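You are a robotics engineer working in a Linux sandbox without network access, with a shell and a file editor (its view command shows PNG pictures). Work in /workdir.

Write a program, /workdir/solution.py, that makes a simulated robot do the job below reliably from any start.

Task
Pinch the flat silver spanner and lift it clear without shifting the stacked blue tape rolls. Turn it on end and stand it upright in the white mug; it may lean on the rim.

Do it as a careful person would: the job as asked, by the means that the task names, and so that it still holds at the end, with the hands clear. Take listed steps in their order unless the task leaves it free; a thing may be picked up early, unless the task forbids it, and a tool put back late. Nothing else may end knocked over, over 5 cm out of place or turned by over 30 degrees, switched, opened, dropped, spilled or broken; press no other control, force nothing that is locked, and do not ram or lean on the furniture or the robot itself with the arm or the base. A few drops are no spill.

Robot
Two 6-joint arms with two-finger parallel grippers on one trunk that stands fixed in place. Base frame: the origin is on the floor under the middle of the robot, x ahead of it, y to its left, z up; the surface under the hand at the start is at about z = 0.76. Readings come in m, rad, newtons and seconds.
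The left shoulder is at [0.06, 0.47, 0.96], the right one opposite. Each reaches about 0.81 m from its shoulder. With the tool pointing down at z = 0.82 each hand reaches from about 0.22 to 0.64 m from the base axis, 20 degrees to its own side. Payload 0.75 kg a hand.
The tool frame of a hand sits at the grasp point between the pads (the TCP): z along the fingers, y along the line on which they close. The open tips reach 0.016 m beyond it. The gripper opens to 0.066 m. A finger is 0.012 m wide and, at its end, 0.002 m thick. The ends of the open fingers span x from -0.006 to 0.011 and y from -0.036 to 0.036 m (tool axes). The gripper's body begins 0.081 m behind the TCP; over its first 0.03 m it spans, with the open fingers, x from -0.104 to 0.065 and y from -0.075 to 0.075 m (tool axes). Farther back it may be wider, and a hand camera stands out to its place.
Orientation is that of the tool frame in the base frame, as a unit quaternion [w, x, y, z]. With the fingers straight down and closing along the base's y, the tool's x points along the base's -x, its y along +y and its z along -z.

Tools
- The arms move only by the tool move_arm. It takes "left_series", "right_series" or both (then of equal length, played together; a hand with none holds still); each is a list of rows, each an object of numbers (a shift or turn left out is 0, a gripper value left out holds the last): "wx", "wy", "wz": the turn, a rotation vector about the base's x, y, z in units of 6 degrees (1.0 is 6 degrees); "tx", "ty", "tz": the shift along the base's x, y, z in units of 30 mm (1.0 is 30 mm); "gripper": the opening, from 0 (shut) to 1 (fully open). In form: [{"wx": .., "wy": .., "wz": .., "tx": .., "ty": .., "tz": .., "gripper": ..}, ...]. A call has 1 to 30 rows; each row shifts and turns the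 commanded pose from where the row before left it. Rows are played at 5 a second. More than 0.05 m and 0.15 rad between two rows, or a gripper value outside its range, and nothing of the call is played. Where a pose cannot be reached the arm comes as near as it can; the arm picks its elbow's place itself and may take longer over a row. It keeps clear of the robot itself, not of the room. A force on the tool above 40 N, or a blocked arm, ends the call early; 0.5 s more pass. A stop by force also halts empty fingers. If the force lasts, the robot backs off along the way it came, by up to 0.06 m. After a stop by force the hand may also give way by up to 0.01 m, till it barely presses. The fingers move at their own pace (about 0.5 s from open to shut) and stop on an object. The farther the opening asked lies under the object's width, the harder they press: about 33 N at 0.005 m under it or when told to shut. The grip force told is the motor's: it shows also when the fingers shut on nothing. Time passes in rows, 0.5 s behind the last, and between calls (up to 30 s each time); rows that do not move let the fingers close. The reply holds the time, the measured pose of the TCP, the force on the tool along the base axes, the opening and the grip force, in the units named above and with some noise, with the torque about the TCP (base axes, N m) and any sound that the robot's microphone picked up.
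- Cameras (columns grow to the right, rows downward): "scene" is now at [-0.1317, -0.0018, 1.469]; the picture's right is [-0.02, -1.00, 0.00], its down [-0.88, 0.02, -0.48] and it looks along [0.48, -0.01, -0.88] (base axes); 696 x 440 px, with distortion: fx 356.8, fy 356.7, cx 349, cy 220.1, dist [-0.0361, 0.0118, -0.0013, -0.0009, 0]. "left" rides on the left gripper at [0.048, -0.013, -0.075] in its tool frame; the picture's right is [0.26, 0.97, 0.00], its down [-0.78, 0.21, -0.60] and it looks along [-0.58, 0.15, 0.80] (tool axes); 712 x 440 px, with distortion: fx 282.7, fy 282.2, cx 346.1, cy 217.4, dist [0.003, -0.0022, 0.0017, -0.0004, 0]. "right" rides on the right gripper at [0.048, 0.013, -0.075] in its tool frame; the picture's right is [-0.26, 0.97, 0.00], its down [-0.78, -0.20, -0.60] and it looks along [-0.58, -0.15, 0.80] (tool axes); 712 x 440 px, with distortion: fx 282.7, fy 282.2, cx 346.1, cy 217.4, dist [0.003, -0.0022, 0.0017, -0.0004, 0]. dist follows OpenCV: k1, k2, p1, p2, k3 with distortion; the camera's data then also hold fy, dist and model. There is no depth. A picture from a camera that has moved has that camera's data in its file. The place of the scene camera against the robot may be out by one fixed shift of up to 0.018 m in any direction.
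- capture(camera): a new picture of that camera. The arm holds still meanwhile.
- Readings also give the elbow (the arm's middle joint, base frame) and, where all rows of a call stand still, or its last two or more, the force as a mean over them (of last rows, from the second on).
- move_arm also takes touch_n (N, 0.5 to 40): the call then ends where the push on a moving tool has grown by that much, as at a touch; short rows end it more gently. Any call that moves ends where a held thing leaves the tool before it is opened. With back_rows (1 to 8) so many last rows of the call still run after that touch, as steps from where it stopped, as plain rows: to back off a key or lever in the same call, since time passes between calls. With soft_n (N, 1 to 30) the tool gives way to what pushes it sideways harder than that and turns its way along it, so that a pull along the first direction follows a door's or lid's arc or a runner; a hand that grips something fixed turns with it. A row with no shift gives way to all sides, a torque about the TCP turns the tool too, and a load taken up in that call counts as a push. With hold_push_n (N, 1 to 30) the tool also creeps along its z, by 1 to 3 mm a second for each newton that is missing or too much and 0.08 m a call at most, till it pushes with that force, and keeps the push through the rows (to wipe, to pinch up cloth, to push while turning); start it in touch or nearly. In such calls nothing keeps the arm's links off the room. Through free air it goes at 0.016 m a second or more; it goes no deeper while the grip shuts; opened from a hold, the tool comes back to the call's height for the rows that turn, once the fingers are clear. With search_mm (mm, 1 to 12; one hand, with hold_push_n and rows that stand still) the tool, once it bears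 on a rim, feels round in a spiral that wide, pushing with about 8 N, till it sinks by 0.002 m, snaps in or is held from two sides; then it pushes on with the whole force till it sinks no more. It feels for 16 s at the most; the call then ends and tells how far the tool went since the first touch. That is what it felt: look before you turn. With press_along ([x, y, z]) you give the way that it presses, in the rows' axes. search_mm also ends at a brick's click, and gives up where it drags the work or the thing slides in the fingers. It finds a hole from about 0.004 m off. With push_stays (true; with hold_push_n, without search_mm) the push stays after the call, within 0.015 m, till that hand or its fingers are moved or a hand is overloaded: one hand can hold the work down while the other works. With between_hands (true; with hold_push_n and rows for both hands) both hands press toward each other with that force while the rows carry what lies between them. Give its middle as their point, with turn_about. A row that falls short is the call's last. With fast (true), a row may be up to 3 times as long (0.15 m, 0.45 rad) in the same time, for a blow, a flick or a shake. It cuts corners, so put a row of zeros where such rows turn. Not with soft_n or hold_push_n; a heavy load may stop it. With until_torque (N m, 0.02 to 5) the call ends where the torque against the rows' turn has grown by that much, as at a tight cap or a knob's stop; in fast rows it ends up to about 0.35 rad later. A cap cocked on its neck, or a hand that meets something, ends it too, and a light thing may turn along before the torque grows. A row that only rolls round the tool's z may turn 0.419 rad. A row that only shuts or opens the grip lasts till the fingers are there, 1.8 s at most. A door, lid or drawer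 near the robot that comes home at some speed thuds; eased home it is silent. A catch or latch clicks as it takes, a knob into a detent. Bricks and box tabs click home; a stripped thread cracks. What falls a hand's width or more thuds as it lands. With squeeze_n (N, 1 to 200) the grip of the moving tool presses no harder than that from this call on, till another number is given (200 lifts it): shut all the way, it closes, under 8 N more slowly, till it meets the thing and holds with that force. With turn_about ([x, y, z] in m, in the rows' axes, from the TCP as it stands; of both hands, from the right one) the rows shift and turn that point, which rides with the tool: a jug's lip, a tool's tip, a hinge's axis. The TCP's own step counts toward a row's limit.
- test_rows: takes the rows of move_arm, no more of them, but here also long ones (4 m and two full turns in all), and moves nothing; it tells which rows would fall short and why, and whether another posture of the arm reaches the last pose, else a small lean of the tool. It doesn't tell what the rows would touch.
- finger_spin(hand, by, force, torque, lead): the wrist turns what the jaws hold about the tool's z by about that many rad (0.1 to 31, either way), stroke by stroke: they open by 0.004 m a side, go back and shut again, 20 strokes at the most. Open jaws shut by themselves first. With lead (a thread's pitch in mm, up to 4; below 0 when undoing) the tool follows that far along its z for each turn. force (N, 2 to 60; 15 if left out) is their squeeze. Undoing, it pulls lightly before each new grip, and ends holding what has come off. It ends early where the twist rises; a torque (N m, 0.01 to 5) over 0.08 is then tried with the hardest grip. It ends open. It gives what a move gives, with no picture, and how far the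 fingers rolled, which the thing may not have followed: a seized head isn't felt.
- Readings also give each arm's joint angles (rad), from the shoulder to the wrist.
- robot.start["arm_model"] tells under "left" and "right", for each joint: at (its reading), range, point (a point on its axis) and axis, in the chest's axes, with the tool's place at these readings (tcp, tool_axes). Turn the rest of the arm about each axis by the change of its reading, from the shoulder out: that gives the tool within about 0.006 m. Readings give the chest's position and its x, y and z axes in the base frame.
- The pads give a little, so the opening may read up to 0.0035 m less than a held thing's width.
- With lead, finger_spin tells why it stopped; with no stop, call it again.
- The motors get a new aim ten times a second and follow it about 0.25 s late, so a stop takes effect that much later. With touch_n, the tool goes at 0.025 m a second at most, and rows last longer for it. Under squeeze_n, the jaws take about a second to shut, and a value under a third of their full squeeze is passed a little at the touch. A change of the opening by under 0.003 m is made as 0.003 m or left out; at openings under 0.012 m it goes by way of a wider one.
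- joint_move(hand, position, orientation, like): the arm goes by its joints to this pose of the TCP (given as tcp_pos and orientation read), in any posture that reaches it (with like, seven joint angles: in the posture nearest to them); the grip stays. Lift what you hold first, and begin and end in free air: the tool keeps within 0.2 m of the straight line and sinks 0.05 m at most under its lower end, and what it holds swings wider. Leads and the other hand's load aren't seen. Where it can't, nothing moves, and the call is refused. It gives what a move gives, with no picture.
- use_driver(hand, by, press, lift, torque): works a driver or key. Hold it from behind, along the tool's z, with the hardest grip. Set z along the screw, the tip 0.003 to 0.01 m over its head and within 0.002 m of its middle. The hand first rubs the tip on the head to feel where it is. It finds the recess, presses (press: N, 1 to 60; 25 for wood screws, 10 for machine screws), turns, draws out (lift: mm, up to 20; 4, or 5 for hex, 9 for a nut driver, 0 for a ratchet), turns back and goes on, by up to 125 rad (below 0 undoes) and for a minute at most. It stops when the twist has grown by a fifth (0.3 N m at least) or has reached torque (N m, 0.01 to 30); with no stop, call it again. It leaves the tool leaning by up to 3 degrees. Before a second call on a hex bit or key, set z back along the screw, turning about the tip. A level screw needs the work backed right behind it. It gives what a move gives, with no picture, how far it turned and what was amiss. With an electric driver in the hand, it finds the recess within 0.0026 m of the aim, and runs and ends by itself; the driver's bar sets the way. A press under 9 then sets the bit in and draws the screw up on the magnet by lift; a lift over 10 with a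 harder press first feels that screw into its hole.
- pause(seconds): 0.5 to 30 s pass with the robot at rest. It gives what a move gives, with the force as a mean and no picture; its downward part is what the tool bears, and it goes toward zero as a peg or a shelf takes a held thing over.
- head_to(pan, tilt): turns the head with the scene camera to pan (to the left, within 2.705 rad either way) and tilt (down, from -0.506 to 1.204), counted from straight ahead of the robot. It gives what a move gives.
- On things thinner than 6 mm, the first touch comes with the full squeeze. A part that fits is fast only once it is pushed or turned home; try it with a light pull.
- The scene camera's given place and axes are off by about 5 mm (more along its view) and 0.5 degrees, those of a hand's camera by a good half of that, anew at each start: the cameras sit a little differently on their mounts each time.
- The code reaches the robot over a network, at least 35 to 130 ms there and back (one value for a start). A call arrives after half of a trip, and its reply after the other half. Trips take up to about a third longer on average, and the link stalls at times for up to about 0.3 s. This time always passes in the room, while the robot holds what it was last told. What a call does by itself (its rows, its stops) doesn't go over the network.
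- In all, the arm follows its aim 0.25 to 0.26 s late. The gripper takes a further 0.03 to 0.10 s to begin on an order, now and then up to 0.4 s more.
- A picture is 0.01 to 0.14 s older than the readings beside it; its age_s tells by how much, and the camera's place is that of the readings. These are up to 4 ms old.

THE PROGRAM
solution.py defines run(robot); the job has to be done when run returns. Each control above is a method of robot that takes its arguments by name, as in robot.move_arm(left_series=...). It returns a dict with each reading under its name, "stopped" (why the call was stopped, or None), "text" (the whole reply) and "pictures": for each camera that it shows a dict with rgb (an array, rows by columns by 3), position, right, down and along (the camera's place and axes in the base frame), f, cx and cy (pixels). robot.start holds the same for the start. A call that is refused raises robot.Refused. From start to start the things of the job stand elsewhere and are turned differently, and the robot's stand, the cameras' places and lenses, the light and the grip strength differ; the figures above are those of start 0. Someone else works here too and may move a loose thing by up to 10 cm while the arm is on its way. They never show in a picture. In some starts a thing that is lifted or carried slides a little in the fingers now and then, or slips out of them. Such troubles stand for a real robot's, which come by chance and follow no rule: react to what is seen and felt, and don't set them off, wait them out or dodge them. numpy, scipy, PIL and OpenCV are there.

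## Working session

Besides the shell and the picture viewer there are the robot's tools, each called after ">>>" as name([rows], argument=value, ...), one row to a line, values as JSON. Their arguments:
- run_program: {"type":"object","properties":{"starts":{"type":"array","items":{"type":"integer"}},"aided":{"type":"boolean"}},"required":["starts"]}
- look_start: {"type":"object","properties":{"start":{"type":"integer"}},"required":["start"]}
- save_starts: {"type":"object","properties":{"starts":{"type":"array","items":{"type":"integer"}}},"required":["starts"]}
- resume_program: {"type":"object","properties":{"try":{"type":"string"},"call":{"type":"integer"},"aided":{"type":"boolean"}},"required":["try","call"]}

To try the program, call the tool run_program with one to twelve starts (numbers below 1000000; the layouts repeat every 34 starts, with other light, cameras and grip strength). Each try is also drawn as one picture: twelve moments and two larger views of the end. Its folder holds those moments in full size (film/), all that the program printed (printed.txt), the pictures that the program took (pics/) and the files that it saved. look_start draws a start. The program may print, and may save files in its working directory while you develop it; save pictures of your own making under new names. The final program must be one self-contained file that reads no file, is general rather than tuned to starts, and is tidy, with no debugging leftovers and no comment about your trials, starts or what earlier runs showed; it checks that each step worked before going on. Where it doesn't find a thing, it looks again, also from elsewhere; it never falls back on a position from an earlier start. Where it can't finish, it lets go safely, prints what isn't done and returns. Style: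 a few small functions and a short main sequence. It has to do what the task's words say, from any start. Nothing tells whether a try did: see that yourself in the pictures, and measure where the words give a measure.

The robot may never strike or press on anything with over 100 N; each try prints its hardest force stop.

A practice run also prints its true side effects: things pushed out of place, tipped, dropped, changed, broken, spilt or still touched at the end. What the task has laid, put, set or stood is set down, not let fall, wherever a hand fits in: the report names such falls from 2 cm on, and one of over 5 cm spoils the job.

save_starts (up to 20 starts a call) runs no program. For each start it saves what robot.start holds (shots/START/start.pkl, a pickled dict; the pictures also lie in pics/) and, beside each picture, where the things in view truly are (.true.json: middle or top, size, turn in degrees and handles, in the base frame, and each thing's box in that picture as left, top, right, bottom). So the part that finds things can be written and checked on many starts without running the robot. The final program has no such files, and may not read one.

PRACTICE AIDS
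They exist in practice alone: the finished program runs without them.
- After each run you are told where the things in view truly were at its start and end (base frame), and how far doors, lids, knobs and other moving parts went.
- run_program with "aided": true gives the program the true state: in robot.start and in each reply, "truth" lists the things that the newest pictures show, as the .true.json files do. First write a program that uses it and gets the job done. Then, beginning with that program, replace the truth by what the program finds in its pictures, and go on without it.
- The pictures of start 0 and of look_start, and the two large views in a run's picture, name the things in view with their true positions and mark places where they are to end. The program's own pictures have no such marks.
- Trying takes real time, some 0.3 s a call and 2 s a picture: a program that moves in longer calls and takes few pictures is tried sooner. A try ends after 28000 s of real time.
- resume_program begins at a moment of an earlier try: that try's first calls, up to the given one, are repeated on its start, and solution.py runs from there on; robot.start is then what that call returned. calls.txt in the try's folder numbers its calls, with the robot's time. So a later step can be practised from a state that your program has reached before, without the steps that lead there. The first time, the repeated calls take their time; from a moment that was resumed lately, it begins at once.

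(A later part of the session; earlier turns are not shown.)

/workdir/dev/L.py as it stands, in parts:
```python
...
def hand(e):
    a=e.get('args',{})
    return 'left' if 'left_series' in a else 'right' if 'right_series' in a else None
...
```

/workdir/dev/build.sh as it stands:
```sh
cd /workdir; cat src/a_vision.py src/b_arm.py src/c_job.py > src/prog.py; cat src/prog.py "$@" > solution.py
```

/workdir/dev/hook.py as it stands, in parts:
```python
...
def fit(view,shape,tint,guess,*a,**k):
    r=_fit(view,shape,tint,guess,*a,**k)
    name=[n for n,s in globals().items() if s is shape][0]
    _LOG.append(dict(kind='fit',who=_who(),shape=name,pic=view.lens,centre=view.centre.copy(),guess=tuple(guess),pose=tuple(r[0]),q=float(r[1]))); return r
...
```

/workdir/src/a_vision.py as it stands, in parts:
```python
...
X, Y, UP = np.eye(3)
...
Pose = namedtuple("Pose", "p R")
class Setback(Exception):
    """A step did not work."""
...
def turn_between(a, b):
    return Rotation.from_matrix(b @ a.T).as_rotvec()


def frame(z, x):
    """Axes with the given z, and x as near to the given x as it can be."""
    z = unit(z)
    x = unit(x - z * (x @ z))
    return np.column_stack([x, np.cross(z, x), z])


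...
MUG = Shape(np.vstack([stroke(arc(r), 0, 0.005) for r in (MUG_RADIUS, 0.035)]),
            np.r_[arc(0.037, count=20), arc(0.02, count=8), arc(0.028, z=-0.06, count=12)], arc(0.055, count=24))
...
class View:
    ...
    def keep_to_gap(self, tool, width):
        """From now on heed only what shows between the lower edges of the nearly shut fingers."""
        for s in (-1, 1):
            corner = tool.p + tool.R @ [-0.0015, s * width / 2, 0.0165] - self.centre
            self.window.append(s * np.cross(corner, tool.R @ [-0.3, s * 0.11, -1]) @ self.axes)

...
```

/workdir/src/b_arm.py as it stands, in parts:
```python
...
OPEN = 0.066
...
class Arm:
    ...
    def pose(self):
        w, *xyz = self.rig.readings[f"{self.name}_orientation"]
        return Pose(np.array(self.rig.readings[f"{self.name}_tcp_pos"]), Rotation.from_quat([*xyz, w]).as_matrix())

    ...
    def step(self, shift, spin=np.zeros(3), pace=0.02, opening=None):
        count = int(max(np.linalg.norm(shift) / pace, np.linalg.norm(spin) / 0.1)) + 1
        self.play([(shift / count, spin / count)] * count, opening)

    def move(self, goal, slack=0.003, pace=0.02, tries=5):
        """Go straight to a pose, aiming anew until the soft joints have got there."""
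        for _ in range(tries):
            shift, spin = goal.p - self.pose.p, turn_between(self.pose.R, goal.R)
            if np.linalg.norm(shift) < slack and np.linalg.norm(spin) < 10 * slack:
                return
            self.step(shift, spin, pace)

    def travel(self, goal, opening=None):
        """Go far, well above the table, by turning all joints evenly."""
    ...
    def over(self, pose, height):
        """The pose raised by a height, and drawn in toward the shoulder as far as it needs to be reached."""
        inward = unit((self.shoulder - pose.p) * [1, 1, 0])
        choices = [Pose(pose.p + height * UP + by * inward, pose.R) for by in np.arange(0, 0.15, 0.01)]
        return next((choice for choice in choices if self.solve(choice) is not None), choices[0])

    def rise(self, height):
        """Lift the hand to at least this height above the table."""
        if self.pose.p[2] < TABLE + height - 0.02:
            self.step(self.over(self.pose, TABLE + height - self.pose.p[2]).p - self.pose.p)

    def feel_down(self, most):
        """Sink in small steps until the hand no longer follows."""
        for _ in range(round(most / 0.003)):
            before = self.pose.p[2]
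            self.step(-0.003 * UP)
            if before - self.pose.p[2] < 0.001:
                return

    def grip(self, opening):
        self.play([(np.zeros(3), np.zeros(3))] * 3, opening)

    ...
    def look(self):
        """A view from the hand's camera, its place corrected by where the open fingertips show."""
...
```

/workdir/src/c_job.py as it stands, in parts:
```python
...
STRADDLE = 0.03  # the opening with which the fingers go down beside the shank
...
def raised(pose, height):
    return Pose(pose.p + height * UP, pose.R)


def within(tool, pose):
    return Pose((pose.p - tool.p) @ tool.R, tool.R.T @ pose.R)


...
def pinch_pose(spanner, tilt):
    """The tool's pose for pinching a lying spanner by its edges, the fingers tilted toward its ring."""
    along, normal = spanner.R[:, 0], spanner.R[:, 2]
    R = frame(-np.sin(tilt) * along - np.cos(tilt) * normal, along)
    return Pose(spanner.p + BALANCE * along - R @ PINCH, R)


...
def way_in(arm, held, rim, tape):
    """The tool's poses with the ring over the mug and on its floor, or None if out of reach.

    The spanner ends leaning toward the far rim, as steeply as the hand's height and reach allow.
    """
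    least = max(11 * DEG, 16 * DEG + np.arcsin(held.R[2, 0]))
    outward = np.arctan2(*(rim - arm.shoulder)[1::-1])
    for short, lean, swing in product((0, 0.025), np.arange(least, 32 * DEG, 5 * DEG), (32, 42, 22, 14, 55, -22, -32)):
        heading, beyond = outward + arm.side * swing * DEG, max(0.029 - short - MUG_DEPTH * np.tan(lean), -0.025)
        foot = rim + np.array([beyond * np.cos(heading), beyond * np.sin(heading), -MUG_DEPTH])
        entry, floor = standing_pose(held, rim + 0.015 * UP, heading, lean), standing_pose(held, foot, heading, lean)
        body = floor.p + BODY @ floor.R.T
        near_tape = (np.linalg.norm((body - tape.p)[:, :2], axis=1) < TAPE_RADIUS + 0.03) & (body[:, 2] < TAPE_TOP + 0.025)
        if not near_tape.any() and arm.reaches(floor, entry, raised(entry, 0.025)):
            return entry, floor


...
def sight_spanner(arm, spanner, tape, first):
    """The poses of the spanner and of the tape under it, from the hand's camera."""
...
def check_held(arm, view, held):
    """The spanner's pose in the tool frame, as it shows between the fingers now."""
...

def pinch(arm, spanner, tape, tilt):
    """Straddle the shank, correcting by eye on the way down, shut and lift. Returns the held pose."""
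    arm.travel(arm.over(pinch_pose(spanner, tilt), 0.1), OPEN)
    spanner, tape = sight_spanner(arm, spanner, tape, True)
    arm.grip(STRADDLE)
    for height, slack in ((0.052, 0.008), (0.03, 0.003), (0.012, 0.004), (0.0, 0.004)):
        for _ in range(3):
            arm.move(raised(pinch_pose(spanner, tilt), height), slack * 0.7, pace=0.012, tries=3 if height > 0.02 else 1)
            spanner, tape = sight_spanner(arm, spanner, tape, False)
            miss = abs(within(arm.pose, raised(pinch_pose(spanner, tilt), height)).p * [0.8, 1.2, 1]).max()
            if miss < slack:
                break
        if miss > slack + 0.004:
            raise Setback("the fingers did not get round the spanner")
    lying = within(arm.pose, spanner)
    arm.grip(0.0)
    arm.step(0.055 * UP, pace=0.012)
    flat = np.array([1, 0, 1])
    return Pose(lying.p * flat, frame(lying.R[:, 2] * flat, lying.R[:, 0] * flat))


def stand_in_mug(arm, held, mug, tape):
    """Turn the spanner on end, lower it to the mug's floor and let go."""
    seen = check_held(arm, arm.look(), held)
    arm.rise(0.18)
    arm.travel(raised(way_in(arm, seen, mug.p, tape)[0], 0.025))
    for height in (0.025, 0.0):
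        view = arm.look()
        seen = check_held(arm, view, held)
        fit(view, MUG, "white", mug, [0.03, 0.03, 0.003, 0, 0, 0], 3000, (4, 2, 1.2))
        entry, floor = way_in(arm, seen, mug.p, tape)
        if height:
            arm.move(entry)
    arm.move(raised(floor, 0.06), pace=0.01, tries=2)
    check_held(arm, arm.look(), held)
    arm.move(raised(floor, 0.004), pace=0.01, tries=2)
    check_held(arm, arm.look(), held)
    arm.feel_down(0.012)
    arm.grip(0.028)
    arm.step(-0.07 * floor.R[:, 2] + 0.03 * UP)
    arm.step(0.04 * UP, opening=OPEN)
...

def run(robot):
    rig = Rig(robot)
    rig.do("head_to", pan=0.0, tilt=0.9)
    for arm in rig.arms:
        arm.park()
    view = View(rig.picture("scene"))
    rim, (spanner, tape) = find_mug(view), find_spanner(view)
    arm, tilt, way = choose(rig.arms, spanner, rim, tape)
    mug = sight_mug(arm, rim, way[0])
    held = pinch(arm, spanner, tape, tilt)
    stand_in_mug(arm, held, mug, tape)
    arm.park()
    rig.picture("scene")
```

View /workdir/m0.png

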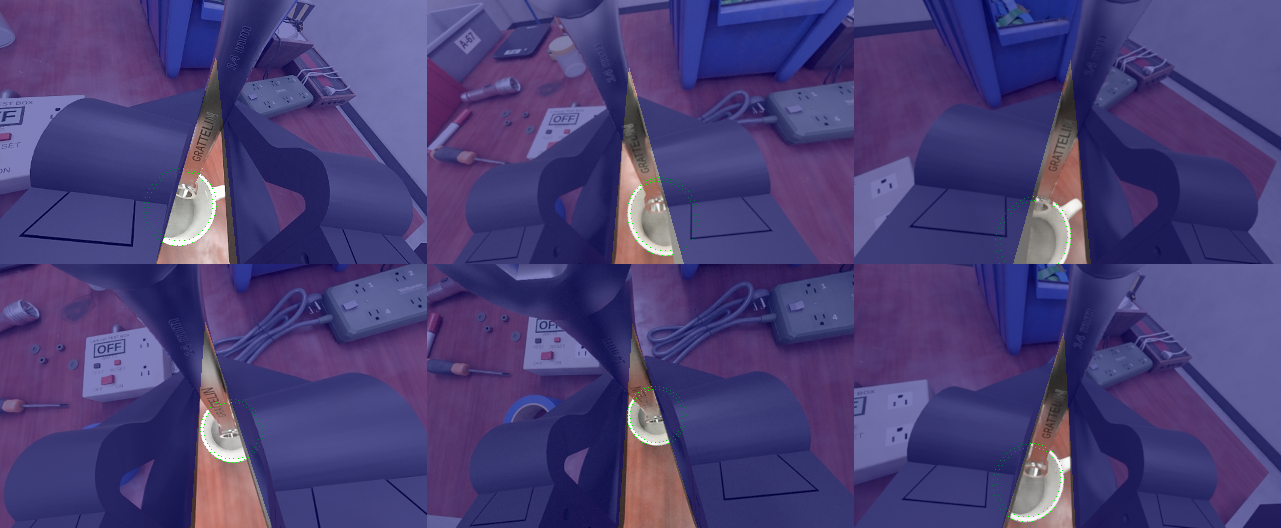

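```bash
cd /workdir && python3 - <<'EOF'
s=open('src/b_arm.py').read()
a=s.index("    def feel_down("); b=s.index("    def grip(")
s=s[:a]+'''    def feel_down(self, depth):
        """Sink by this much in small steps, or until something bears the hand."""
        goal, stuck = self.pose.p[2] - depth, 0
        for _ in range(round(depth / 0.003) + 8):
            before = self.pose.p[2]
            if before < goal + 0.0015 or stuck == 2:
                return
            self.step(-0.003 * UP)
            pressing = self.rig.readings[f"{self.name}_wrist_force"][2] > 4
            stuck = stuck + 1 if pressing and before - self.pose.p[2] < 0.001 else 0

'''+s[b:]
open('src/b_arm.py','w').write(s)
s=open('src/c_job.py').read()
a=s.index("def pinch(arm"); b=s.index("def run(")
s=s[:a]+'''def pinch(arm, spanner, tape, tilt):
    """Straddle the shank, correcting by eye on the way down, shut and lift. Returns the held pose."""
    tool = pinch_pose(spanner, tilt)
    arm.travel(arm.over(Pose(tool.p + 0.1 * np.tan(tilt + 0.3) * spanner.R[:, 0], tool.R), 0.1), OPEN)
    spanner, tape = sight_spanner(arm, spanner, tape, True)
    arm.grip(STRADDLE)
    for height, slack in ((0.06, 0.01), (0.03, 0.003), (0.016, 0.003)):
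        for _ in range(3):
            arm.move(raised(pinch_pose(spanner, tilt), height), slack * 0.7, pace=0.012, tries=3 if height > 0.02 else 1)
            spanner, tape = sight_spanner(arm, spanner, tape, False)
            miss = abs(within(arm.pose, raised(pinch_pose(spanner, tilt), height)).p * [1, 1, 0.6]).max()
            if miss < slack:
                break
        if miss > slack + 0.004:
            raise Setback("the fingers did not get round the spanner")
    arm.feel_down(arm.pose.p[2] - pinch_pose(spanner, tilt).p[2])
    spanner, tape = sight_spanner(arm, spanner, tape, False)
    lying = within(arm.pose, spanner)
    arm.grip(0.0)
    arm.step(0.055 * UP, pace=0.012)
    flat = np.array([1, 0, 1])
    return Pose(lying.p * flat, frame(lying.R[:, 2] * flat, lying.R[:, 0] * flat))


def stand_in_mug(arm, held, mug, tape):
    """Turn the spanner on end, lower it to the mug's floor and let go."""
    held = check_held(arm, arm.look(), held)
    arm.rise(0.18)
    arm.travel(raised(way_in(arm, held, mug.p, tape)[0], 0.02))
    for _ in range(4):
        view = arm.look()
        held = check_held(arm, view, held)
        view.keep_to_gap(arm.pose, arm.width)
        mug, match = fit(view, MUG, "white", mug, [0.04, 0.04, 0, 0, 0, 0], 3000, (4, 2, 1.2))
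        if match < 0.6:
            raise Setback("the mug is no longer under the spanner")
        entry, floor = way_in(arm, held, mug.p, tape)
        if np.linalg.norm((entry.p - arm.pose.p)[:2]) < 0.007 and np.linalg.norm(turn_between(entry.R, arm.pose.R)) < 0.07:
            break
        arm.move(raised(entry, 0.01), slack=0.004)
    arm.move(raised(floor, 0.06), pace=0.012, tries=2)
    check_held(arm, arm.look(), held)
    arm.move(raised(floor, 0.008), pace=0.012, tries=2)
    check_held(arm, arm.look(), held)
    arm.feel_down(0.025)
    arm.grip(0.017)
    arm.grip(OPEN)
    arm.step(0.03 * UP)
    arm.step(-0.07 * floor.R[:, 2] + 0.04 * UP)
    arm.look()


'''+s[b:]
s=s.replace("0.029 - short","0.031 - short")
open('src/c_job.py','w').write(s)
EOF
sh dev/build.sh dev/hook.py
```

```text
(no output)
```

>>> run_program(starts=[14,15,16,17,18,19,22,23,24,25,29,31], aided=true)

```text
start 14: the program ran to its end; ended at 92 s after 74 calls; force stops 0; side effects: none; picture: runs/019_start14/film.png
truly, at the start (base frame, m): 14 mm spanner middle [0.38, 0.12, 0.812], turned -90.0 degrees; mug top [0.4, -0.1, 0.767], turned -90.0 degrees; mug middle [0.4, -0.118, 0.807], turned -90.0 degrees; masking tape middle [0.38, 0.12, 0.797], turned -90.0 degrees; masking tape middle [0.38, 0.12, 0.772], turned -90.0 degrees; test box switch middle [0.509, 0.1, 0.812], turned to -12.0 degrees (shut -12.0, open 12.0); black test button middle [0.54, 0.122, 0.812], slid to -0.0 (shut 0.0, open 0.002); front test outlet middle [0.517, 0.033, 0.801], slid to -0.0 (shut 0.0, open 0.0); power strip cord middle [0.568, -0.18, 0.772]; red reset button middle [0.54, 0.083, 0.812], slid to -0.0 (shut 0.0, open 0.002); twist tie middle [0.578, -0.187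, 0.776]; rear test outlet middle [0.571, 0.033, 0.801], slid to -0.0 (shut 0.0, open 0.0); cross screwdriver middle [0.5, 0.32, 0.775], turned -96.0 degrees; power strip switch middle [0.585, -0.332, 0.8], turned to -12.0 degrees (shut -12.0, open 12.0); number 4 strip outlet middle [0.56, -0.368, 0.789], slid to -0.0 (shut 0.0, open 0.0); steel washer middle [0.58, 0.22, 0.761], turned -33.0 degrees
truly, at the end (base frame, m): 14 mm spanner middle [0.426, -0.109, 0.844], turned -26.0 degrees; mug top [0.403, -0.102, 0.767], turned -91.0 degrees; cross screwdriver middle [0.5, 0.32, 0.775], turned -96.0 degrees; masking tape middle [0.38, 0.121, 0.797], turned -90.0 degrees; number 4 strip outlet middle [0.56, -0.368, 0.789], slid to -0.0 (shut 0.0, open 0.0); number 5 strip outlet middle [0.571, -0.439, 0.789], slid to -0.0 (shut 0.0, open 0.0); mug middle [0.402, -0.119, 0.807], turned -91.0 degrees; masking tape middle [0.38, 0.12, 0.772], turned -90.0 degrees; power strip switch middle [0.585, -0.332, 0.8], turned to -12.0 degrees (shut -12.0, open 12.0); number 6 strip outlet middle [0.581, -0.509, 0.789], slid to -0.0 (shut 0.0, open 0.0); power strip middle [0.599, -0.431, 0.779], turned -82.0 degrees; marker pen middle [0.58, 0.45, 0.769], turned -10.0 degrees; hour button middle [0.554, -0.595, 0.786], slid to -0.0 (shut 0.0, open 0.002)
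truly, parts that move: test box switch turns from -12 (shut) to 12 (open) degrees: -12 at the start, -12 to -12 on the way, -12 at the end; black test button slides from 0 (shut) to 2 (open) mm: -0 at the start, -0 to -0 on the way, -0 at the end; front test outlet slides from 0 (shut) to 0 (open) mm: -0 at the start, -0 to -0 on the way, -0 at the end; red reset button slides from 0 (shut) to 2 (open) mm: -0 at the start, -0 to -0 on the way, -0 at the end; rear test outlet slides from 0 (shut) to 0 (open) mm: -0 at the start, -0 to -0 on the way, -0 at the end; power strip switch turns from -12 (shut) to 12 (open) degrees: -12 at the start, -12 to -12 on the way, -12 at the end; number 4 strip outlet slides from 0 (shut) to 0 (open) mm: -0 at the start, -0 to -0 on the way, -0 at the end; number 5 strip outlet slides from 0 (shut) to 0 (open) mm: -0 at the start, -0 to -0 on the way, -0 at the end

start 15: the program ran to its end; ended at 87 s after 70 calls; force stops 0; side effects: none; picture: runs/019_start15/film.png
truly, at the start (base frame, m): 14 mm spanner middle [0.38, 0.12, 0.812], turned -90.0 degrees; mug top [0.4, -0.1, 0.767], turned -90.0 degrees; masking tape middle [0.38, 0.12, 0.797], turned -90.0 degrees; masking tape middle [0.38, 0.12, 0.772], turned -90.0 degrees; test box switch middle [0.509, 0.1, 0.812], turned to -12.0 degrees (shut -12.0, open 12.0); black test button middle [0.54, 0.122, 0.812], slid to -0.0 (shut 0.0, open 0.002); red reset button middle [0.54, 0.083, 0.812], slid to -0.0 (shut 0.0, open 0.002); mug middle [0.4, -0.118, 0.807], turned -90.0 degrees; front test outlet middle [0.517, 0.033, 0.801], slid to -0.0 (shut 0.0, open 0.0); rear test outlet middle [0.571, 0.033, 0.801], slid to -0.0 (shut 0.0, open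 0.0); steel washer middle [0.58, 0.22, 0.761], turned -33.0 degrees; cross screwdriver middle [0.5, 0.32, 0.775], turned -96.0 degrees; power strip cord middle [0.568, -0.18, 0.772]; twist tie middle [0.578, -0.187, 0.776]; steel nut middle [0.6, 0.29, 0.764], turned -59.0 degrees; steel nut middle [0.625, 0.25, 0.764], turned -33.0 degrees
truly, at the end (base frame, m): 14 mm spanner middle [0.425, -0.102, 0.844], turned 4.0 degrees; mug top [0.4, -0.1, 0.767], turned -92.0 degrees; cross screwdriver middle [0.5, 0.32, 0.775], turned -96.0 degrees; masking tape middle [0.38, 0.121, 0.797], turned -90.0 degrees; number 4 strip outlet middle [0.56, -0.368, 0.789], slid to -0.0 (shut 0.0, open 0.0); mug middle [0.4, -0.118, 0.807], turned -92.0 degrees; number 5 strip outlet middle [0.571, -0.439, 0.789], slid to -0.0 (shut 0.0, open 0.0); masking tape middle [0.38, 0.12, 0.772], turned -90.0 degrees; power strip switch middle [0.584, -0.332, 0.8], turned to -12.0 degrees (shut -12.0, open 12.0); number 6 strip outlet middle [0.581, -0.51, 0.789], slid to -0.0 (shut 0.0, open 0.0); marker pen middle [0.58, 0.45, 0.769], turned -10.0 degrees; power strip middle [0.599, -0.432, 0.779], turned -82.0 degrees
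truly, parts that move: test box switch turns from -12 (shut) to 12 (open) degrees: -12 at the start, -12 to -12 on the way, -12 at the end; black test button slides from 0 (shut) to 2 (open) mm: -0 at the start, -0 to -0 on the way, -0 at the end; red reset button slides from 0 (shut) to 2 (open) mm: -0 at the start, -0 to -0 on the way, -0 at the end; front test outlet slides from 0 (shut) to 0 (open) mm: -0 at the start, -0 to -0 on the way, -0 at the end; rear test outlet slides from 0 (shut) to 0 (open) mm: -0 at the start, -0 to -0 on the way, -0 at the end; power strip switch turns from -12 (shut) to 12 (open) degrees: -12 at the start, -12 to -12 on the way, -12 at the end; number 4 strip outlet slides from 0 (shut) to 0 (open) mm: -0 at the start, -0 to -0 on the way, -0 at the end; number 1 strip outlet slides from 0 (shut) to 0 (open) mm: -0 at the start, -0 to -0 on the way, -0 at the end

start 16: the program ran to its end; ended at 87 s after 74 calls; force stops 0; side effects: none; picture: runs/019_start16/film.png
truly, at the start (base frame, m): 14 mm spanner middle [0.38, 0.12, 0.812], turned -90.0 degrees; mug top [0.4, -0.1, 0.767], turned -90.0 degrees; mug middle [0.4, -0.118, 0.807], turned -90.0 degrees; masking tape middle [0.38, 0.12, 0.797], turned -90.0 degrees; power strip cord middle [0.568, -0.18, 0.772]; twist tie middle [0.578, -0.187, 0.776]; masking tape middle [0.38, 0.12, 0.772], turned -90.0 degrees; front test outlet middle [0.517, 0.033, 0.801], slid to -0.0 (shut 0.0, open 0.0); power strip switch middle [0.584, -0.332, 0.8], turned to -12.0 degrees (shut -12.0, open 12.0); test box switch middle [0.509, 0.1, 0.812], turned to -12.0 degrees (shut -12.0, open 12.0); number 4 strip outlet middle [0.56, -0.368, 0.789], slid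 to -0.0 (shut 0.0, open 0.0); black test button middle [0.54, 0.122, 0.812], slid to -0.0 (shut 0.0, open 0.002); power strip plug middle [0.614, -0.29, 0.776], turned 104.0 degrees; rear test outlet middle [0.571, 0.033, 0.801], slid to -0.0 (shut 0.0, open 0.0); red reset button middle [0.54, 0.083, 0.812], slid to -0.0 (shut 0.0, open 0.002); number 1 strip outlet middle [0.618, -0.36, 0.789], slid to -0.0 (shut 0.0, open 0.0)
truly, at the end (base frame, m): 14 mm spanner middle [0.422, -0.111, 0.844], turned -36.0 degrees; mug top [0.4, -0.1, 0.767], turned -90.0 degrees; cross screwdriver middle [0.5, 0.32, 0.775], turned -96.0 degrees; masking tape middle [0.38, 0.121, 0.797], turned -90.0 degrees; number 4 strip outlet middle [0.56, -0.368, 0.789], slid to -0.0 (shut 0.0, open 0.0); number 5 strip outlet middle [0.571, -0.439, 0.789], slid to -0.0 (shut 0.0, open 0.0); mug middle [0.4, -0.118, 0.807], turned -90.0 degrees; masking tape middle [0.38, 0.12, 0.772], turned -90.0 degrees; power strip switch middle [0.584, -0.332, 0.8], turned to -12.0 degrees (shut -12.0, open 12.0); number 6 strip outlet middle [0.581, -0.51, 0.789], slid to -0.0 (shut 0.0, open 0.0); marker pen middle [0.58, 0.45, 0.769], turned -10.0 degrees; power strip middle [0.599, -0.432, 0.779], turned -82.0 degrees; hour button middle [0.554, -0.595, 0.786], slid to -0.0 (shut 0.0, open 0.002)
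truly, parts that move: front test outlet slides from 0 (shut) to 0 (open) mm: -0 at the start, -0 to -0 on the way, -0 at the end; power strip switch turns from -12 (shut) to 12 (open) degrees: -12 at the start, -12 to -12 on the way, -12 at the end; test box switch turns from -12 (shut) to 12 (open) degrees: -12 at the start, -12 to -12 on the way, -12 at the end; number 4 strip outlet slides from 0 (shut) to 0 (open) mm: -0 at the start, -0 to -0 on the way, -0 at the end; black test button slides from 0 (shut) to 2 (open) mm: -0 at the start, -0 to -0 on the way, -0 at the end; rear test outlet slides from 0 (shut) to 0 (open) mm: -0 at the start, -0 to -0 on the way, -0 at the end; red reset button slides from 0 (shut) to 2 (open) mm: -0 at the start, -0 to -0 on the way, -0 at the end; number 1 strip outlet slides from 0 (shut) to 0 (open) mm: -0 at the start, -0 to -0 on the way, -0 at the end

start 17: the program ran to its end; ended at 84 s after 68 calls; force stops 0; side effects: none; picture: runs/019_start17/film.png
truly, at the start (base frame, m): 14 mm spanner middle [0.43, 0.17, 0.812], turned -90.0 degrees; mug top [0.45, -0.05, 0.767], turned -90.0 degrees; masking tape middle [0.43, 0.17, 0.797], turned -90.0 degrees; masking tape middle [0.43, 0.17, 0.772], turned -90.0 degrees; test box switch middle [0.559, 0.15, 0.812], turned to -12.0 degrees (shut -12.0, open 12.0); cross screwdriver middle [0.55, 0.37, 0.775], turned -96.0 degrees; mug middle [0.45, -0.068, 0.807], turned -90.0 degrees; front test outlet middle [0.567, 0.083, 0.801], slid to -0.0 (shut 0.0, open 0.0); steel washer middle [0.63, 0.27, 0.761], turned -33.0 degrees; steel nut middle [0.65, 0.34, 0.764], turned -59.0 degrees; rear test outlet middle [0.621, 0.083, 0.801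], slid to -0.0 (shut 0.0, open 0.0); steel nut middle [0.675, 0.3, 0.764], turned -33.0 degrees; steel washer middle [0.685, 0.37, 0.761], turned -81.0 degrees; marker pen middle [0.63, 0.5, 0.769], turned -10.0 degrees
truly, at the end (base frame, m): 14 mm spanner middle [0.476, -0.051, 0.844], turned -10.0 degrees; mug top [0.451, -0.05, 0.767], turned -90.0 degrees; masking tape middle [0.43, 0.17, 0.797], turned -90.0 degrees; masking tape middle [0.43, 0.17, 0.772], turned -90.0 degrees; cross screwdriver middle [0.55, 0.37, 0.775], turned -96.0 degrees
truly, parts that move: test box switch turns from -12 (shut) to 12 (open) degrees: -12 at the start, -12 to -12 on the way, -12 at the end; front test outlet slides from 0 (shut) to 0 (open) mm: -0 at the start, -0 to -0 on the way, -0 at the end; rear test outlet slides from 0 (shut) to 0 (open) mm: -0 at the start, -0 to -0 on the way, -0 at the end; power strip switch turns from -12 (shut) to 12 (open) degrees: -12 at the start, -12 to -12 on the way, -12 at the end; number 4 strip outlet slides from 0 (shut) to 0 (open) mm: -0 at the start, -0 to -0 on the way, -0 at the end; number 1 strip outlet slides from 0 (shut) to 0 (open) mm: -0 at the start, -0 to -0 on the way, -0 at the end; number 5 strip outlet slides from 0 (shut) to 0 (open) mm: -0 at the start, -0 to -0 on the way, -0 at the end; red reset button slides from 0 (shut) to 2 (open) mm: -0 at the start, -0 to -0 on the way, -0 at the end

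start 18: the program ran to its end; ended at 93 s after 72 calls; force stops 0; side effects: none; picture: runs/019_start18/film.png
truly, at the start (base frame, m): 14 mm spanner middle [0.38, 0.12, 0.812], turned -90.0 degrees; mug top [0.4, -0.1, 0.767], turned -90.0 degrees; masking tape middle [0.38, 0.12, 0.797], turned -90.0 degrees; masking tape middle [0.38, 0.12, 0.772], turned -90.0 degrees; test box switch middle [0.509, 0.1, 0.812], turned to -12.0 degrees (shut -12.0, open 12.0); black test button middle [0.54, 0.122, 0.812], slid to -0.0 (shut 0.0, open 0.002); red reset button middle [0.54, 0.083, 0.812], slid to -0.0 (shut 0.0, open 0.002); front test outlet middle [0.517, 0.033, 0.801], slid to -0.0 (shut 0.0, open 0.0); mug middle [0.4, -0.118, 0.807], turned -90.0 degrees; rear test outlet middle [0.571, 0.033, 0.801], slid to -0.0 (shut 0.0, open 0.0); cross screwdriver middle [0.5, 0.32, 0.775], turned -96.0 degrees; steel washer middle [0.58, 0.22, 0.761], turned -33.0 degrees; steel nut middle [0.6, 0.29, 0.764], turned -59.0 degrees; steel nut middle [0.625, 0.25, 0.764], turned -33.0 degrees; power strip cord middle [0.568, -0.18, 0.772]; twist tie middle [0.578, -0.187, 0.776]
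truly, at the end (base frame, m): 14 mm spanner middle [0.424, -0.106, 0.844], turned -14.0 degrees; mug top [0.4, -0.1, 0.767], turned -91.0 degrees; cross screwdriver middle [0.5, 0.32, 0.775], turned -96.0 degrees; masking tape middle [0.38, 0.12, 0.797], turned -90.0 degrees; number 4 strip outlet middle [0.56, -0.368, 0.789], slid to -0.0 (shut 0.0, open 0.0); number 5 strip outlet middle [0.571, -0.439, 0.789], slid to -0.0 (shut 0.0, open 0.0); masking tape middle [0.38, 0.12, 0.772], turned -90.0 degrees; mug middle [0.4, -0.118, 0.807], turned -91.0 degrees; power strip switch middle [0.584, -0.332, 0.8], turned to -12.0 degrees (shut -12.0, open 12.0); number 6 strip outlet middle [0.581, -0.51, 0.789], slid to -0.0 (shut 0.0, open 0.0); marker pen middle [0.58, 0.45, 0.769], turned -10.0 degrees; power strip middle [0.599, -0.432, 0.779], turned -82.0 degrees; hour button middle [0.554, -0.595, 0.786], slid to -0.0 (shut 0.0, open 0.002)
truly, parts that move: test box switch turns from -12 (shut) to 12 (open) degrees: -12 at the start, -12 to -12 on the way, -12 at the end; black test button slides from 0 (shut) to 2 (open) mm: -0 at the start, -0 to -0 on the way, -0 at the end; red reset button slides from 0 (shut) to 2 (open) mm: -0 at the start, -0 to -0 on the way, -0 at the end; front test outlet slides from 0 (shut) to 0 (open) mm: -0 at the start, -0 to -0 on the way, -0 at the end; rear test outlet slides from 0 (shut) to 0 (open) mm: -0 at the start, -0 to -0 on the way, -0 at the end; power strip switch turns from -12 (shut) to 12 (open) degrees: -12 at the start, -12 to -12 on the way, -12 at the end; number 4 strip outlet slides from 0 (shut) to 0 (open) mm: -0 at the start, -0 to -0 on the way, -0 at the end; number 5 strip outlet slides from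 0 (shut) to 0 (open) mm: -0 at the start, -0 to -0 on the way, -0 at the end

start 19: the program ran to its end; ended at 91 s after 73 calls; force stops 0; side effects: none; picture: runs/019_start19/film.png
truly, at the start (base frame, m): 14 mm spanner middle [0.38, 0.12, 0.812], turned -90.0 degrees; mug top [0.4, -0.1, 0.767], turned -90.0 degrees; mug middle [0.4, -0.118, 0.807], turned -90.0 degrees; masking tape middle [0.38, 0.12, 0.797], turned -90.0 degrees; masking tape middle [0.38, 0.12, 0.772], turned -90.0 degrees; test box switch middle [0.509, 0.1, 0.812], turned to -12.0 degrees (shut -12.0, open 12.0); black test button middle [0.54, 0.122, 0.812], slid to -0.0 (shut 0.0, open 0.002); red reset button middle [0.54, 0.083, 0.812], slid to -0.0 (shut 0.0, open 0.002); front test outlet middle [0.517, 0.033, 0.801], slid to -0.0 (shut 0.0, open 0.0); power strip cord middle [0.568, -0.18, 0.772]; rear test outlet middle [0.571, 0.033, 0.801], slid to -0.0 (shut 0.0, open 0.0); twist tie middle [0.578, -0.187, 0.776]; cross screwdriver middle [0.5, 0.32, 0.775], turned -96.0 degrees; steel washer middle [0.58, 0.22, 0.761], turned -33.0 degrees; power strip switch middle [0.584, -0.332, 0.8], turned to -12.0 degrees (shut -12.0, open 12.0); number 4 strip outlet middle [0.56, -0.368, 0.789], slid to -0.0 (shut 0.0, open 0.0)
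truly, at the end (base frame, m): 14 mm spanner middle [0.423, -0.109, 0.844], turned -20.0 degrees; mug top [0.4, -0.1, 0.767], turned -91.0 degrees; cross screwdriver middle [0.5, 0.32, 0.775], turned -96.0 degrees; masking tape middle [0.38, 0.121, 0.797], turned -90.0 degrees; number 4 strip outlet middle [0.56, -0.368, 0.789], slid to -0.0 (shut 0.0, open 0.0); mug middle [0.4, -0.118, 0.807], turned -91.0 degrees; masking tape middle [0.38, 0.12, 0.772], turned -90.0 degrees; number 5 strip outlet middle [0.571, -0.439, 0.789], slid to -0.0 (shut 0.0, open 0.0); power strip switch middle [0.584, -0.332, 0.8], turned to -12.0 degrees (shut -12.0, open 12.0); number 6 strip outlet middle [0.581, -0.51, 0.789], slid to -0.0 (shut 0.0, open 0.0); marker pen middle [0.58, 0.45, 0.769], turned -10.0 degrees; power strip middle [0.599, -0.432, 0.779], turned -82.0 degrees
truly, parts that move: test box switch turns from -12 (shut) to 12 (open) degrees: -12 at the start, -12 to -12 on the way, -12 at the end; black test button slides from 0 (shut) to 2 (open) mm: -0 at the start, -0 to -0 on the way, -0 at the end; red reset button slides from 0 (shut) to 2 (open) mm: -0 at the start, -0 to -0 on the way, -0 at the end; front test outlet slides from 0 (shut) to 0 (open) mm: -0 at the start, -0 to -0 on the way, -0 at the end; rear test outlet slides from 0 (shut) to 0 (open) mm: -0 at the start, -0 to -0 on the way, -0 at the end; power strip switch turns from -12 (shut) to 12 (open) degrees: -12 at the start, -12 to -12 on the way, -12 at the end; number 4 strip outlet slides from 0 (shut) to 0 (open) mm: -0 at the start, -0 to -0 on the way, -0 at the end; number 5 strip outlet slides from 0 (shut) to 0 (open) mm: -0 at the start, -0 to -0 on the way, -0 at the end

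start 22: the program ran to its end; ended at 89 s after 69 calls; force stops 0; side effects: none; picture: runs/019_start22/film.png
truly, at the start (base frame, m): 14 mm spanner middle [0.38, 0.12, 0.812], turned -90.0 degrees; mug top [0.4, -0.1, 0.767], turned -90.0 degrees; masking tape middle [0.38, 0.12, 0.797], turned -90.0 degrees; mug middle [0.4, -0.118, 0.807], turned -90.0 degrees; masking tape middle [0.38, 0.12, 0.772], turned -90.0 degrees; test box switch middle [0.509, 0.1, 0.812], turned to -12.0 degrees (shut -12.0, open 12.0); black test button middle [0.54, 0.122, 0.812], slid to -0.0 (shut 0.0, open 0.002); red reset button middle [0.54, 0.083, 0.812], slid to -0.0 (shut 0.0, open 0.002); front test outlet middle [0.517, 0.033, 0.801], slid to -0.0 (shut 0.0, open 0.0); power strip cord middle [0.568, -0.18, 0.772]; twist tie middle [0.578, -0.187, 0.776]; rear test outlet middle [0.571, 0.033, 0.801], slid to -0.0 (shut 0.0, open 0.0); power strip switch middle [0.584, -0.332, 0.8], turned to -12.0 degrees (shut -12.0, open 12.0); number 4 strip outlet middle [0.56, -0.368, 0.789], slid to -0.0 (shut 0.0, open 0.0); power strip plug middle [0.614, -0.29, 0.776], turned 104.0 degrees; cross screwdriver middle [0.5, 0.32, 0.775], turned -96.0 degrees
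truly, at the end (base frame, m): 14 mm spanner middle [0.421, -0.11, 0.844], turned -30.0 degrees; mug top [0.399, -0.1, 0.767], turned -89.0 degrees; cross screwdriver middle [0.5, 0.32, 0.775], turned -96.0 degrees; masking tape middle [0.38, 0.12, 0.797], turned -90.0 degrees; number 4 strip outlet middle [0.56, -0.368, 0.789], slid to -0.0 (shut 0.0, open 0.0); number 5 strip outlet middle [0.571, -0.439, 0.789], slid to -0.0 (shut 0.0, open 0.0); mug middle [0.399, -0.118, 0.807], turned -89.0 degrees; power strip switch middle [0.584, -0.332, 0.8], turned to -12.0 degrees (shut -12.0, open 12.0); masking tape middle [0.38, 0.12, 0.772], turned -90.0 degrees; number 6 strip outlet middle [0.581, -0.51, 0.789], slid to -0.0 (shut 0.0, open 0.0); marker pen middle [0.58, 0.45, 0.769], turned -10.0 degrees; power strip middle [0.599, -0.432, 0.779], turned -82.0 degrees; hour button middle [0.554, -0.595, 0.786], slid to -0.0 (shut 0.0, open 0.002)
truly, parts that move: test box switch turns from -12 (shut) to 12 (open) degrees: -12 at the start, -12 to -12 on the way, -12 at the end; black test button slides from 0 (shut) to 2 (open) mm: -0 at the start, -0 to -0 on the way, -0 at the end; red reset button slides from 0 (shut) to 2 (open) mm: -0 at the start, -0 to -0 on the way, -0 at the end; front test outlet slides from 0 (shut) to 0 (open) mm: -0 at the start, -0 to -0 on the way, -0 at the end; rear test outlet slides from 0 (shut) to 0 (open) mm: -0 at the start, -0 to -0 on the way, -0 at the end; power strip switch turns from -12 (shut) to 12 (open) degrees: -12 at the start, -12 to -12 on the way, -12 at the end; number 4 strip outlet slides from 0 (shut) to 0 (open) mm: -0 at the start, -0 to -0 on the way, -0 at the end; number 1 strip outlet slides from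 0 (shut) to 0 (open) mm: -0 at the start, -0 to -0 on the way, -0 at the end

start 23: the program ran to its end; ended at 83 s after 68 calls; force stops 0; side effects: none; picture: runs/019_start23/film.png
truly, at the start (base frame, m): 14 mm spanner middle [0.38, 0.17, 0.812], turned -90.0 degrees; mug top [0.4, -0.05, 0.767], turned -90.0 degrees; masking tape middle [0.38, 0.17, 0.797], turned -90.0 degrees; masking tape middle [0.38, 0.17, 0.772], turned -90.0 degrees; mug middle [0.4, -0.068, 0.807], turned -90.0 degrees; test box switch middle [0.509, 0.15, 0.812], turned to -12.0 degrees (shut -12.0, open 12.0); black test button middle [0.54, 0.172, 0.812], slid to -0.0 (shut 0.0, open 0.002); red reset button middle [0.54, 0.133, 0.812], slid to -0.0 (shut 0.0, open 0.002); front test outlet middle [0.517, 0.083, 0.801], slid to -0.0 (shut 0.0, open 0.0); cross screwdriver middle [0.5, 0.37, 0.775], turned -96.0 degrees; rear test outlet middle [0.571, 0.083, 0.801], slid to -0.0 (shut 0.0, open 0.0); steel washer middle [0.58, 0.27, 0.761], turned -33.0 degrees; steel nut middle [0.6, 0.34, 0.764], turned -59.0 degrees; steel nut middle [0.625, 0.3, 0.764], turned -33.0 degrees; power strip cord middle [0.568, -0.13, 0.772]; twist tie middle [0.578, -0.137, 0.776]
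truly, at the end (base frame, m): 14 mm spanner middle [0.42, -0.063, 0.844], turned -36.0 degrees; mug top [0.4, -0.05, 0.767], turned -90.0 degrees; masking tape middle [0.38, 0.17, 0.797], turned -90.0 degrees; cross screwdriver middle [0.5, 0.37, 0.775], turned -96.0 degrees; masking tape middle [0.38, 0.17, 0.772], turned -90.0 degrees; number 5 strip outlet middle [0.571, -0.389, 0.789], slid to -0.0 (shut 0.0, open 0.0); number 4 strip outlet middle [0.56, -0.318, 0.789], slid to -0.0 (shut 0.0, open 0.0); number 6 strip outlet middle [0.581, -0.459, 0.789], slid to -0.0 (shut 0.0, open 0.0); hour button middle [0.554, -0.545, 0.786], slid to -0.0 (shut 0.0, open 0.002); test box switch middle [0.509, 0.15, 0.812], turned to -12.0 degrees (shut -12.0, open 12.0); power strip switch middle [0.585, -0.282, 0.8], turned to -12.0 degrees (shut -12.0, open 12.0); clock plug middle [0.578, -0.559, 0.814], turned 3.0 degrees; minute button middle [0.554, -0.579, 0.786], slid to -0.0 (shut 0.0, open 0.002); power strip middle [0.599, -0.381, 0.779], turned -82.0 degrees; marker pen middle [0.58, 0.5, 0.769], turned -10.0 degrees
truly, parts that move: test box switch turns from -12 (shut) to 12 (open) degrees: -12 at the start, -12 to -12 on the way, -12 at the end; black test button slides from 0 (shut) to 2 (open) mm: -0 at the start, -0 to -0 on the way, -0 at the end; red reset button slides from 0 (shut) to 2 (open) mm: -0 at the start, -0 to -0 on the way, -0 at the end; front test outlet slides from 0 (shut) to 0 (open) mm: -0 at the start, -0 to -0 on the way, -0 at the end; rear test outlet slides from 0 (shut) to 0 (open) mm: -0 at the start, -0 to -0 on the way, -0 at the end; number 5 strip outlet slides from 0 (shut) to 0 (open) mm: -0 at the start, -0 to -0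 on the way, -0 at the end; number 4 strip outlet slides from 0 (shut) to 0 (open) mm: -0 at the start, -0 to -0 on the way, -0 at the end; number 6 strip outlet slides from 0 (shut) to 0 (open) mm: -0 at the start, -0 to -0 on the way, -0 at the end

start 24: the program ran to its end; ended at 88 s after 75 calls; force stops 0; side effects: none; picture: runs/019_start24/film.png
truly, at the start (base frame, m): 14 mm spanner middle [0.38, 0.12, 0.812], turned -90.0 degrees; mug top [0.4, -0.1, 0.767], turned -90.0 degrees; masking tape middle [0.38, 0.12, 0.797], turned -90.0 degrees; masking tape middle [0.38, 0.12, 0.772], turned -90.0 degrees; test box switch middle [0.509, 0.1, 0.812], turned to -12.0 degrees (shut -12.0, open 12.0); black test button middle [0.54, 0.122, 0.812], slid to -0.0 (shut 0.0, open 0.002); red reset button middle [0.54, 0.083, 0.812], slid to -0.0 (shut 0.0, open 0.002); front test outlet middle [0.517, 0.033, 0.801], slid to -0.0 (shut 0.0, open 0.0); mug middle [0.4, -0.118, 0.807], turned -90.0 degrees; rear test outlet middle [0.571, 0.033, 0.801], slid to -0.0 (shut 0.0, open 0.0); cross screwdriver middle [0.5, 0.32, 0.775], turned -96.0 degrees; steel washer middle [0.58, 0.22, 0.761], turned -33.0 degrees; steel nut middle [0.6, 0.29, 0.764], turned -59.0 degrees; steel nut middle [0.625, 0.25, 0.764], turned -33.0 degrees; power strip cord middle [0.568, -0.18, 0.772]; steel washer middle [0.635, 0.32, 0.761], turned -81.0 degrees
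truly, at the end (base frame, m): 14 mm spanner middle [0.424, -0.108, 0.844], turned -27.0 degrees; mug top [0.4, -0.1, 0.767], turned -91.0 degrees; cross screwdriver middle [0.5, 0.32, 0.775], turned -96.0 degrees; masking tape middle [0.38, 0.121, 0.797], turned -90.0 degrees; number 4 strip outlet middle [0.56, -0.368, 0.789], slid to -0.0 (shut 0.0, open 0.0); number 5 strip outlet middle [0.571, -0.439, 0.789], slid to -0.0 (shut 0.0, open 0.0); mug middle [0.4, -0.118, 0.807], turned -91.0 degrees; masking tape middle [0.38, 0.12, 0.772], turned -90.0 degrees; power strip switch middle [0.584, -0.332, 0.8], turned to -12.0 degrees (shut -12.0, open 12.0); number 6 strip outlet middle [0.581, -0.51, 0.789], slid to -0.0 (shut 0.0, open 0.0); marker pen middle [0.58, 0.45, 0.769], turned -10.0 degrees; power strip middle [0.599, -0.432, 0.779], turned -82.0 degrees
truly, parts that move: test box switch turns from -12 (shut) to 12 (open) degrees: -12 at the start, -12 to -12 on the way, -12 at the end; black test button slides from 0 (shut) to 2 (open) mm: -0 at the start, -0 to -0 on the way, -0 at the end; red reset button slides from 0 (shut) to 2 (open) mm: -0 at the start, -0 to -0 on the way, -0 at the end; front test outlet slides from 0 (shut) to 0 (open) mm: -0 at the start, -0 to -0 on the way, -0 at the end; rear test outlet slides from 0 (shut) to 0 (open) mm: -0 at the start, -0 to -0 on the way, -0 at the end; power strip switch turns from -12 (shut) to 12 (open) degrees: -12 at the start, -12 to -12 on the way, -12 at the end; number 4 strip outlet slides from 0 (shut) to 0 (open) mm: -0 at the start, -0 to -0 on the way, -0 at the end; number 5 strip outlet slides from 0 (shut) to 0 (open) mm: -0 at the start, -0 to -0 on the way, -0 at the end

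start 25: the program ran to its end; ended at 59 s after 46 calls; force stops 0; side effects: spare spanner is still touched; picture: runs/019_start25/film.png
truly, at the start (base frame, m): 14 mm spanner middle [0.43, 0.12, 0.812], turned -90.0 degrees; mug top [0.45, -0.1, 0.767], turned -90.0 degrees; masking tape middle [0.43, 0.12, 0.797], turned -90.0 degrees; mug middle [0.45, -0.118, 0.807], turned -90.0 degrees; masking tape middle [0.43, 0.12, 0.772], turned -90.0 degrees; test box switch middle [0.559, 0.1, 0.812], turned to -12.0 degrees (shut -12.0, open 12.0); black test button middle [0.59, 0.122, 0.812], slid to -0.0 (shut 0.0, open 0.002); red reset button middle [0.59, 0.083, 0.812], slid to -0.0 (shut 0.0, open 0.002); cross screwdriver middle [0.55, 0.32, 0.775], turned -96.0 degrees; front test outlet middle [0.567, 0.033, 0.801], slid to -0.0 (shut 0.0, open 0.0); steel washer middle [0.63, 0.22, 0.761], turned -33.0 degrees; rear test outlet middle [0.621, 0.033, 0.801], slid to -0.0 (shut 0.0, open 0.0); steel nut middle [0.65, 0.29, 0.764], turned -59.0 degrees; power strip cord middle [0.618, -0.18, 0.772]; twist tie middle [0.628, -0.187, 0.776]; steel nut middle [0.675, 0.25, 0.764], turned -33.0 degrees
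truly, at the end (base frame, m): 14 mm spanner middle [0.461, -0.09, 0.99], turned -1.0 degrees; mug middle [0.45, -0.118, 0.807], turned -90.0 degrees; power strip cord middle [0.618, -0.18, 0.772]; rear test outlet middle [0.621, 0.033, 0.801], slid to -0.0 (shut 0.0, open 0.0); red reset button middle [0.59, 0.083, 0.812], slid to -0.0 (shut 0.0, open 0.002); masking tape middle [0.43, 0.12, 0.797], turned -90.0 degrees; masking tape middle [0.43, 0.12, 0.772], turned -90.0 degrees; power strip switch middle [0.634, -0.332, 0.8], turned to -12.0 degrees (shut -12.0, open 12.0); power strip plug middle [0.664, -0.29, 0.776], turned 104.0 degrees; number 4 strip outlet middle [0.61, -0.368, 0.789], slid to -0.0 (shut 0.0, open 0.0); number 1 strip outlet middle [0.668, -0.36, 0.789], slid to -0.0 (shut 0.0, open 0.0); arched light green piece of webbing middle [0.815, -0.265, 0.88], its own corners [[0.752, -0.217, 0.869], [0.847, -0.23, 0.862], [0.796, -0.346, 0.892], [0.783, -0.325, 0.892]], 100% lying open; number 5 strip outlet middle [0.621, -0.439, 0.789], slid to -0.0 (shut 0.0, open 0.0); steel washer middle [0.63, 0.22, 0.761], turned -33.0 degrees; L-shaped light blue piece of webbing middle [0.873, -0.207, 0.874], its own corners [[1.021, -0.186, 0.891], [0.824, -0.165, 0.876], [0.787, -0.319, 0.894], [1.009, -0.208, 0.887]], 100% lying open; power strip middle [0.649, -0.432, 0.779], turned -82.0 degrees
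truly, parts that move: test box switch turns from -12 (shut) to 12 (open) degrees: -12 at the start, -12 to -12 on the way, -12 at the end; black test button slides from 0 (shut) to 2 (open) mm: -0 at the start, -0 to -0 on the way, -0 at the end; red reset button slides from 0 (shut) to 2 (open) mm: -0 at the start, -0 to -0 on the way, -0 at the end; front test outlet slides from 0 (shut) to 0 (open) mm: -0 at the start, -0 to -0 on the way, -0 at the end; rear test outlet slides from 0 (shut) to 0 (open) mm: -0 at the start, -0 to -0 on the way, -0 at the end; power strip switch turns from -12 (shut) to 12 (open) degrees: -12 at the start, -12 to -12 on the way, -12 at the end; number 4 strip outlet slides from 0 (shut) to 0 (open) mm: -0 at the start, -0 to -0 on the way, -0 at the end; number 1 strip outlet slides from 0 (shut) to 0 (open) mm: -0 at the start, -0 to -0 on the way, -0 at the end
CRASH the spanner has slipped from the pinch

start 29: the program ran to its end; ended at 73 s after 66 calls; force stops 0; side effects: none; picture: runs/019_start29/film.png
truly, at the start (base frame, m): 14 mm spanner middle [0.48, 0.02, 0.812], turned -90.0 degrees; masking tape middle [0.48, 0.02, 0.797], turned -90.0 degrees; mug middle [0.5, -0.218, 0.807], turned -90.0 degrees; masking tape middle [0.48, 0.02, 0.772], turned -90.0 degrees; test box switch middle [0.609, 0.0, 0.812], turned to -12.0 degrees (shut -12.0, open 12.0); black test button middle [0.64, 0.022, 0.812], slid to -0.0 (shut 0.0, open 0.002); red reset button middle [0.64, -0.017, 0.812], slid to -0.0 (shut 0.0, open 0.002); cross screwdriver middle [0.6, 0.22, 0.775], turned -96.0 degrees; front test outlet middle [0.617, -0.067, 0.801], slid to -0.0 (shut 0.0, open 0.0); power strip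 cord middle [0.668, -0.28, 0.772]; steel washer middle [0.68, 0.12, 0.761], turned -33.0 degrees; rear test outlet middle [0.671, -0.067, 0.801], slid to -0.0 (shut 0.0, open 0.0); twist tie middle [0.678, -0.287, 0.776]; steel nut middle [0.7, 0.19, 0.764], turned -59.0 degrees; steel nut middle [0.725, 0.15, 0.764], turned -33.0 degrees
truly, at the end (base frame, m): 14 mm spanner middle [0.519, -0.206, 0.845], turned -15.0 degrees; mug middle [0.498, -0.219, 0.807], turned -89.0 degrees
truly, parts that move: test box switch turns from -12 (shut) to 12 (open) degrees: -12 at the start, -12 to -12 on the way, -12 at the end; black test button slides from 0 (shut) to 2 (open) mm: -0 at the start, -0 to -0 on the way, -0 at the end; red reset button slides from 0 (shut) to 2 (open) mm: -0 at the start, -0 to -0 on the way, -0 at the end; front test outlet slides from 0 (shut) to 0 (open) mm: -0 at the start, -0 to -0 on the way, -0 at the end; rear test outlet slides from 0 (shut) to 0 (open) mm: -0 at the start, -0 to -0 on the way, -0 at the end; power strip switch turns from -12 (shut) to 12 (open) degrees: -12 at the start, -12 to -12 on the way, -12 at the end; number 4 strip outlet slides from 0 (shut) to 0 (open) mm: -0 at the start, -0 to -0 on the way, -0 at the end; number 1 strip outlet slides from 0 (shut) to 0 (open) mm: -0 at the start, -0 to -0 on the way, -0 at the end

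start 31: the program ran to its end; ended at 89 s after 78 calls; force stops 0; side effects: none; picture: runs/019_start31/film.png
truly, at the start (base frame, m): 14 mm spanner middle [0.48, 0.12, 0.812], turned -90.0 degrees; mug top [0.5, -0.1, 0.767], turned -90.0 degrees; masking tape middle [0.48, 0.12, 0.797], turned -90.0 degrees; masking tape middle [0.48, 0.12, 0.772], turned -90.0 degrees; mug middle [0.5, -0.118, 0.807], turned -90.0 degrees; test box switch middle [0.609, 0.1, 0.812], turned to -12.0 degrees (shut -12.0, open 12.0); black test button middle [0.64, 0.122, 0.812], slid to -0.0 (shut 0.0, open 0.002); red reset button middle [0.64, 0.083, 0.812], slid to -0.0 (shut 0.0, open 0.002); cross screwdriver middle [0.6, 0.32, 0.775], turned -96.0 degrees; front test outlet middle [0.617, 0.033, 0.801], slid to -0.0 (shut 0.0, open 0.0); steel washer middle [0.68, 0.22, 0.761], turned -33.0 degrees; rear test outlet middle [0.671, 0.033, 0.801], slid to -0.0 (shut 0.0, open 0.0); steel nut middle [0.7, 0.29, 0.764], turned -59.0 degrees; steel nut middle [0.725, 0.25, 0.764], turned -33.0 degrees; power strip cord middle [0.668, -0.18, 0.772]; twist tie middle [0.678, -0.187, 0.776]
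truly, at the end (base frame, m): 14 mm spanner middle [0.523, -0.11, 0.844], turned -20.0 degrees; masking tape middle [0.48, 0.12, 0.797], turned -90.0 degrees
truly, parts that move: test box switch turns from -12 (shut) to 12 (open) degrees: -12 at the start, -12 to -12 on the way, -12 at the end; black test button slides from 0 (shut) to 2 (open) mm: -0 at the start, -0 to -0 on the way, -0 at the end; red reset button slides from 0 (shut) to 2 (open) mm: -0 at the start, -0 to -0 on the way, -0 at the end; front test outlet slides from 0 (shut) to 0 (open) mm: -0 at the start, -0 to -0 on the way, -0 at the end; rear test outlet slides from 0 (shut) to 0 (open) mm: -0 at the start, -0 to -0 on the way, -0 at the end; power strip switch turns from -12 (shut) to 12 (open) degrees: -12 at the start, -12 to -12 on the way, -12 at the end; number 4 strip outlet slides from 0 (shut) to 0 (open) mm: -0 at the start, -0 to -0 on the way, -0 at the end; number 1 strip outlet slides from 0 (shut) to 0 (open) mm: -0 at the start, -0 to -0 on the way, -0 at the end
```

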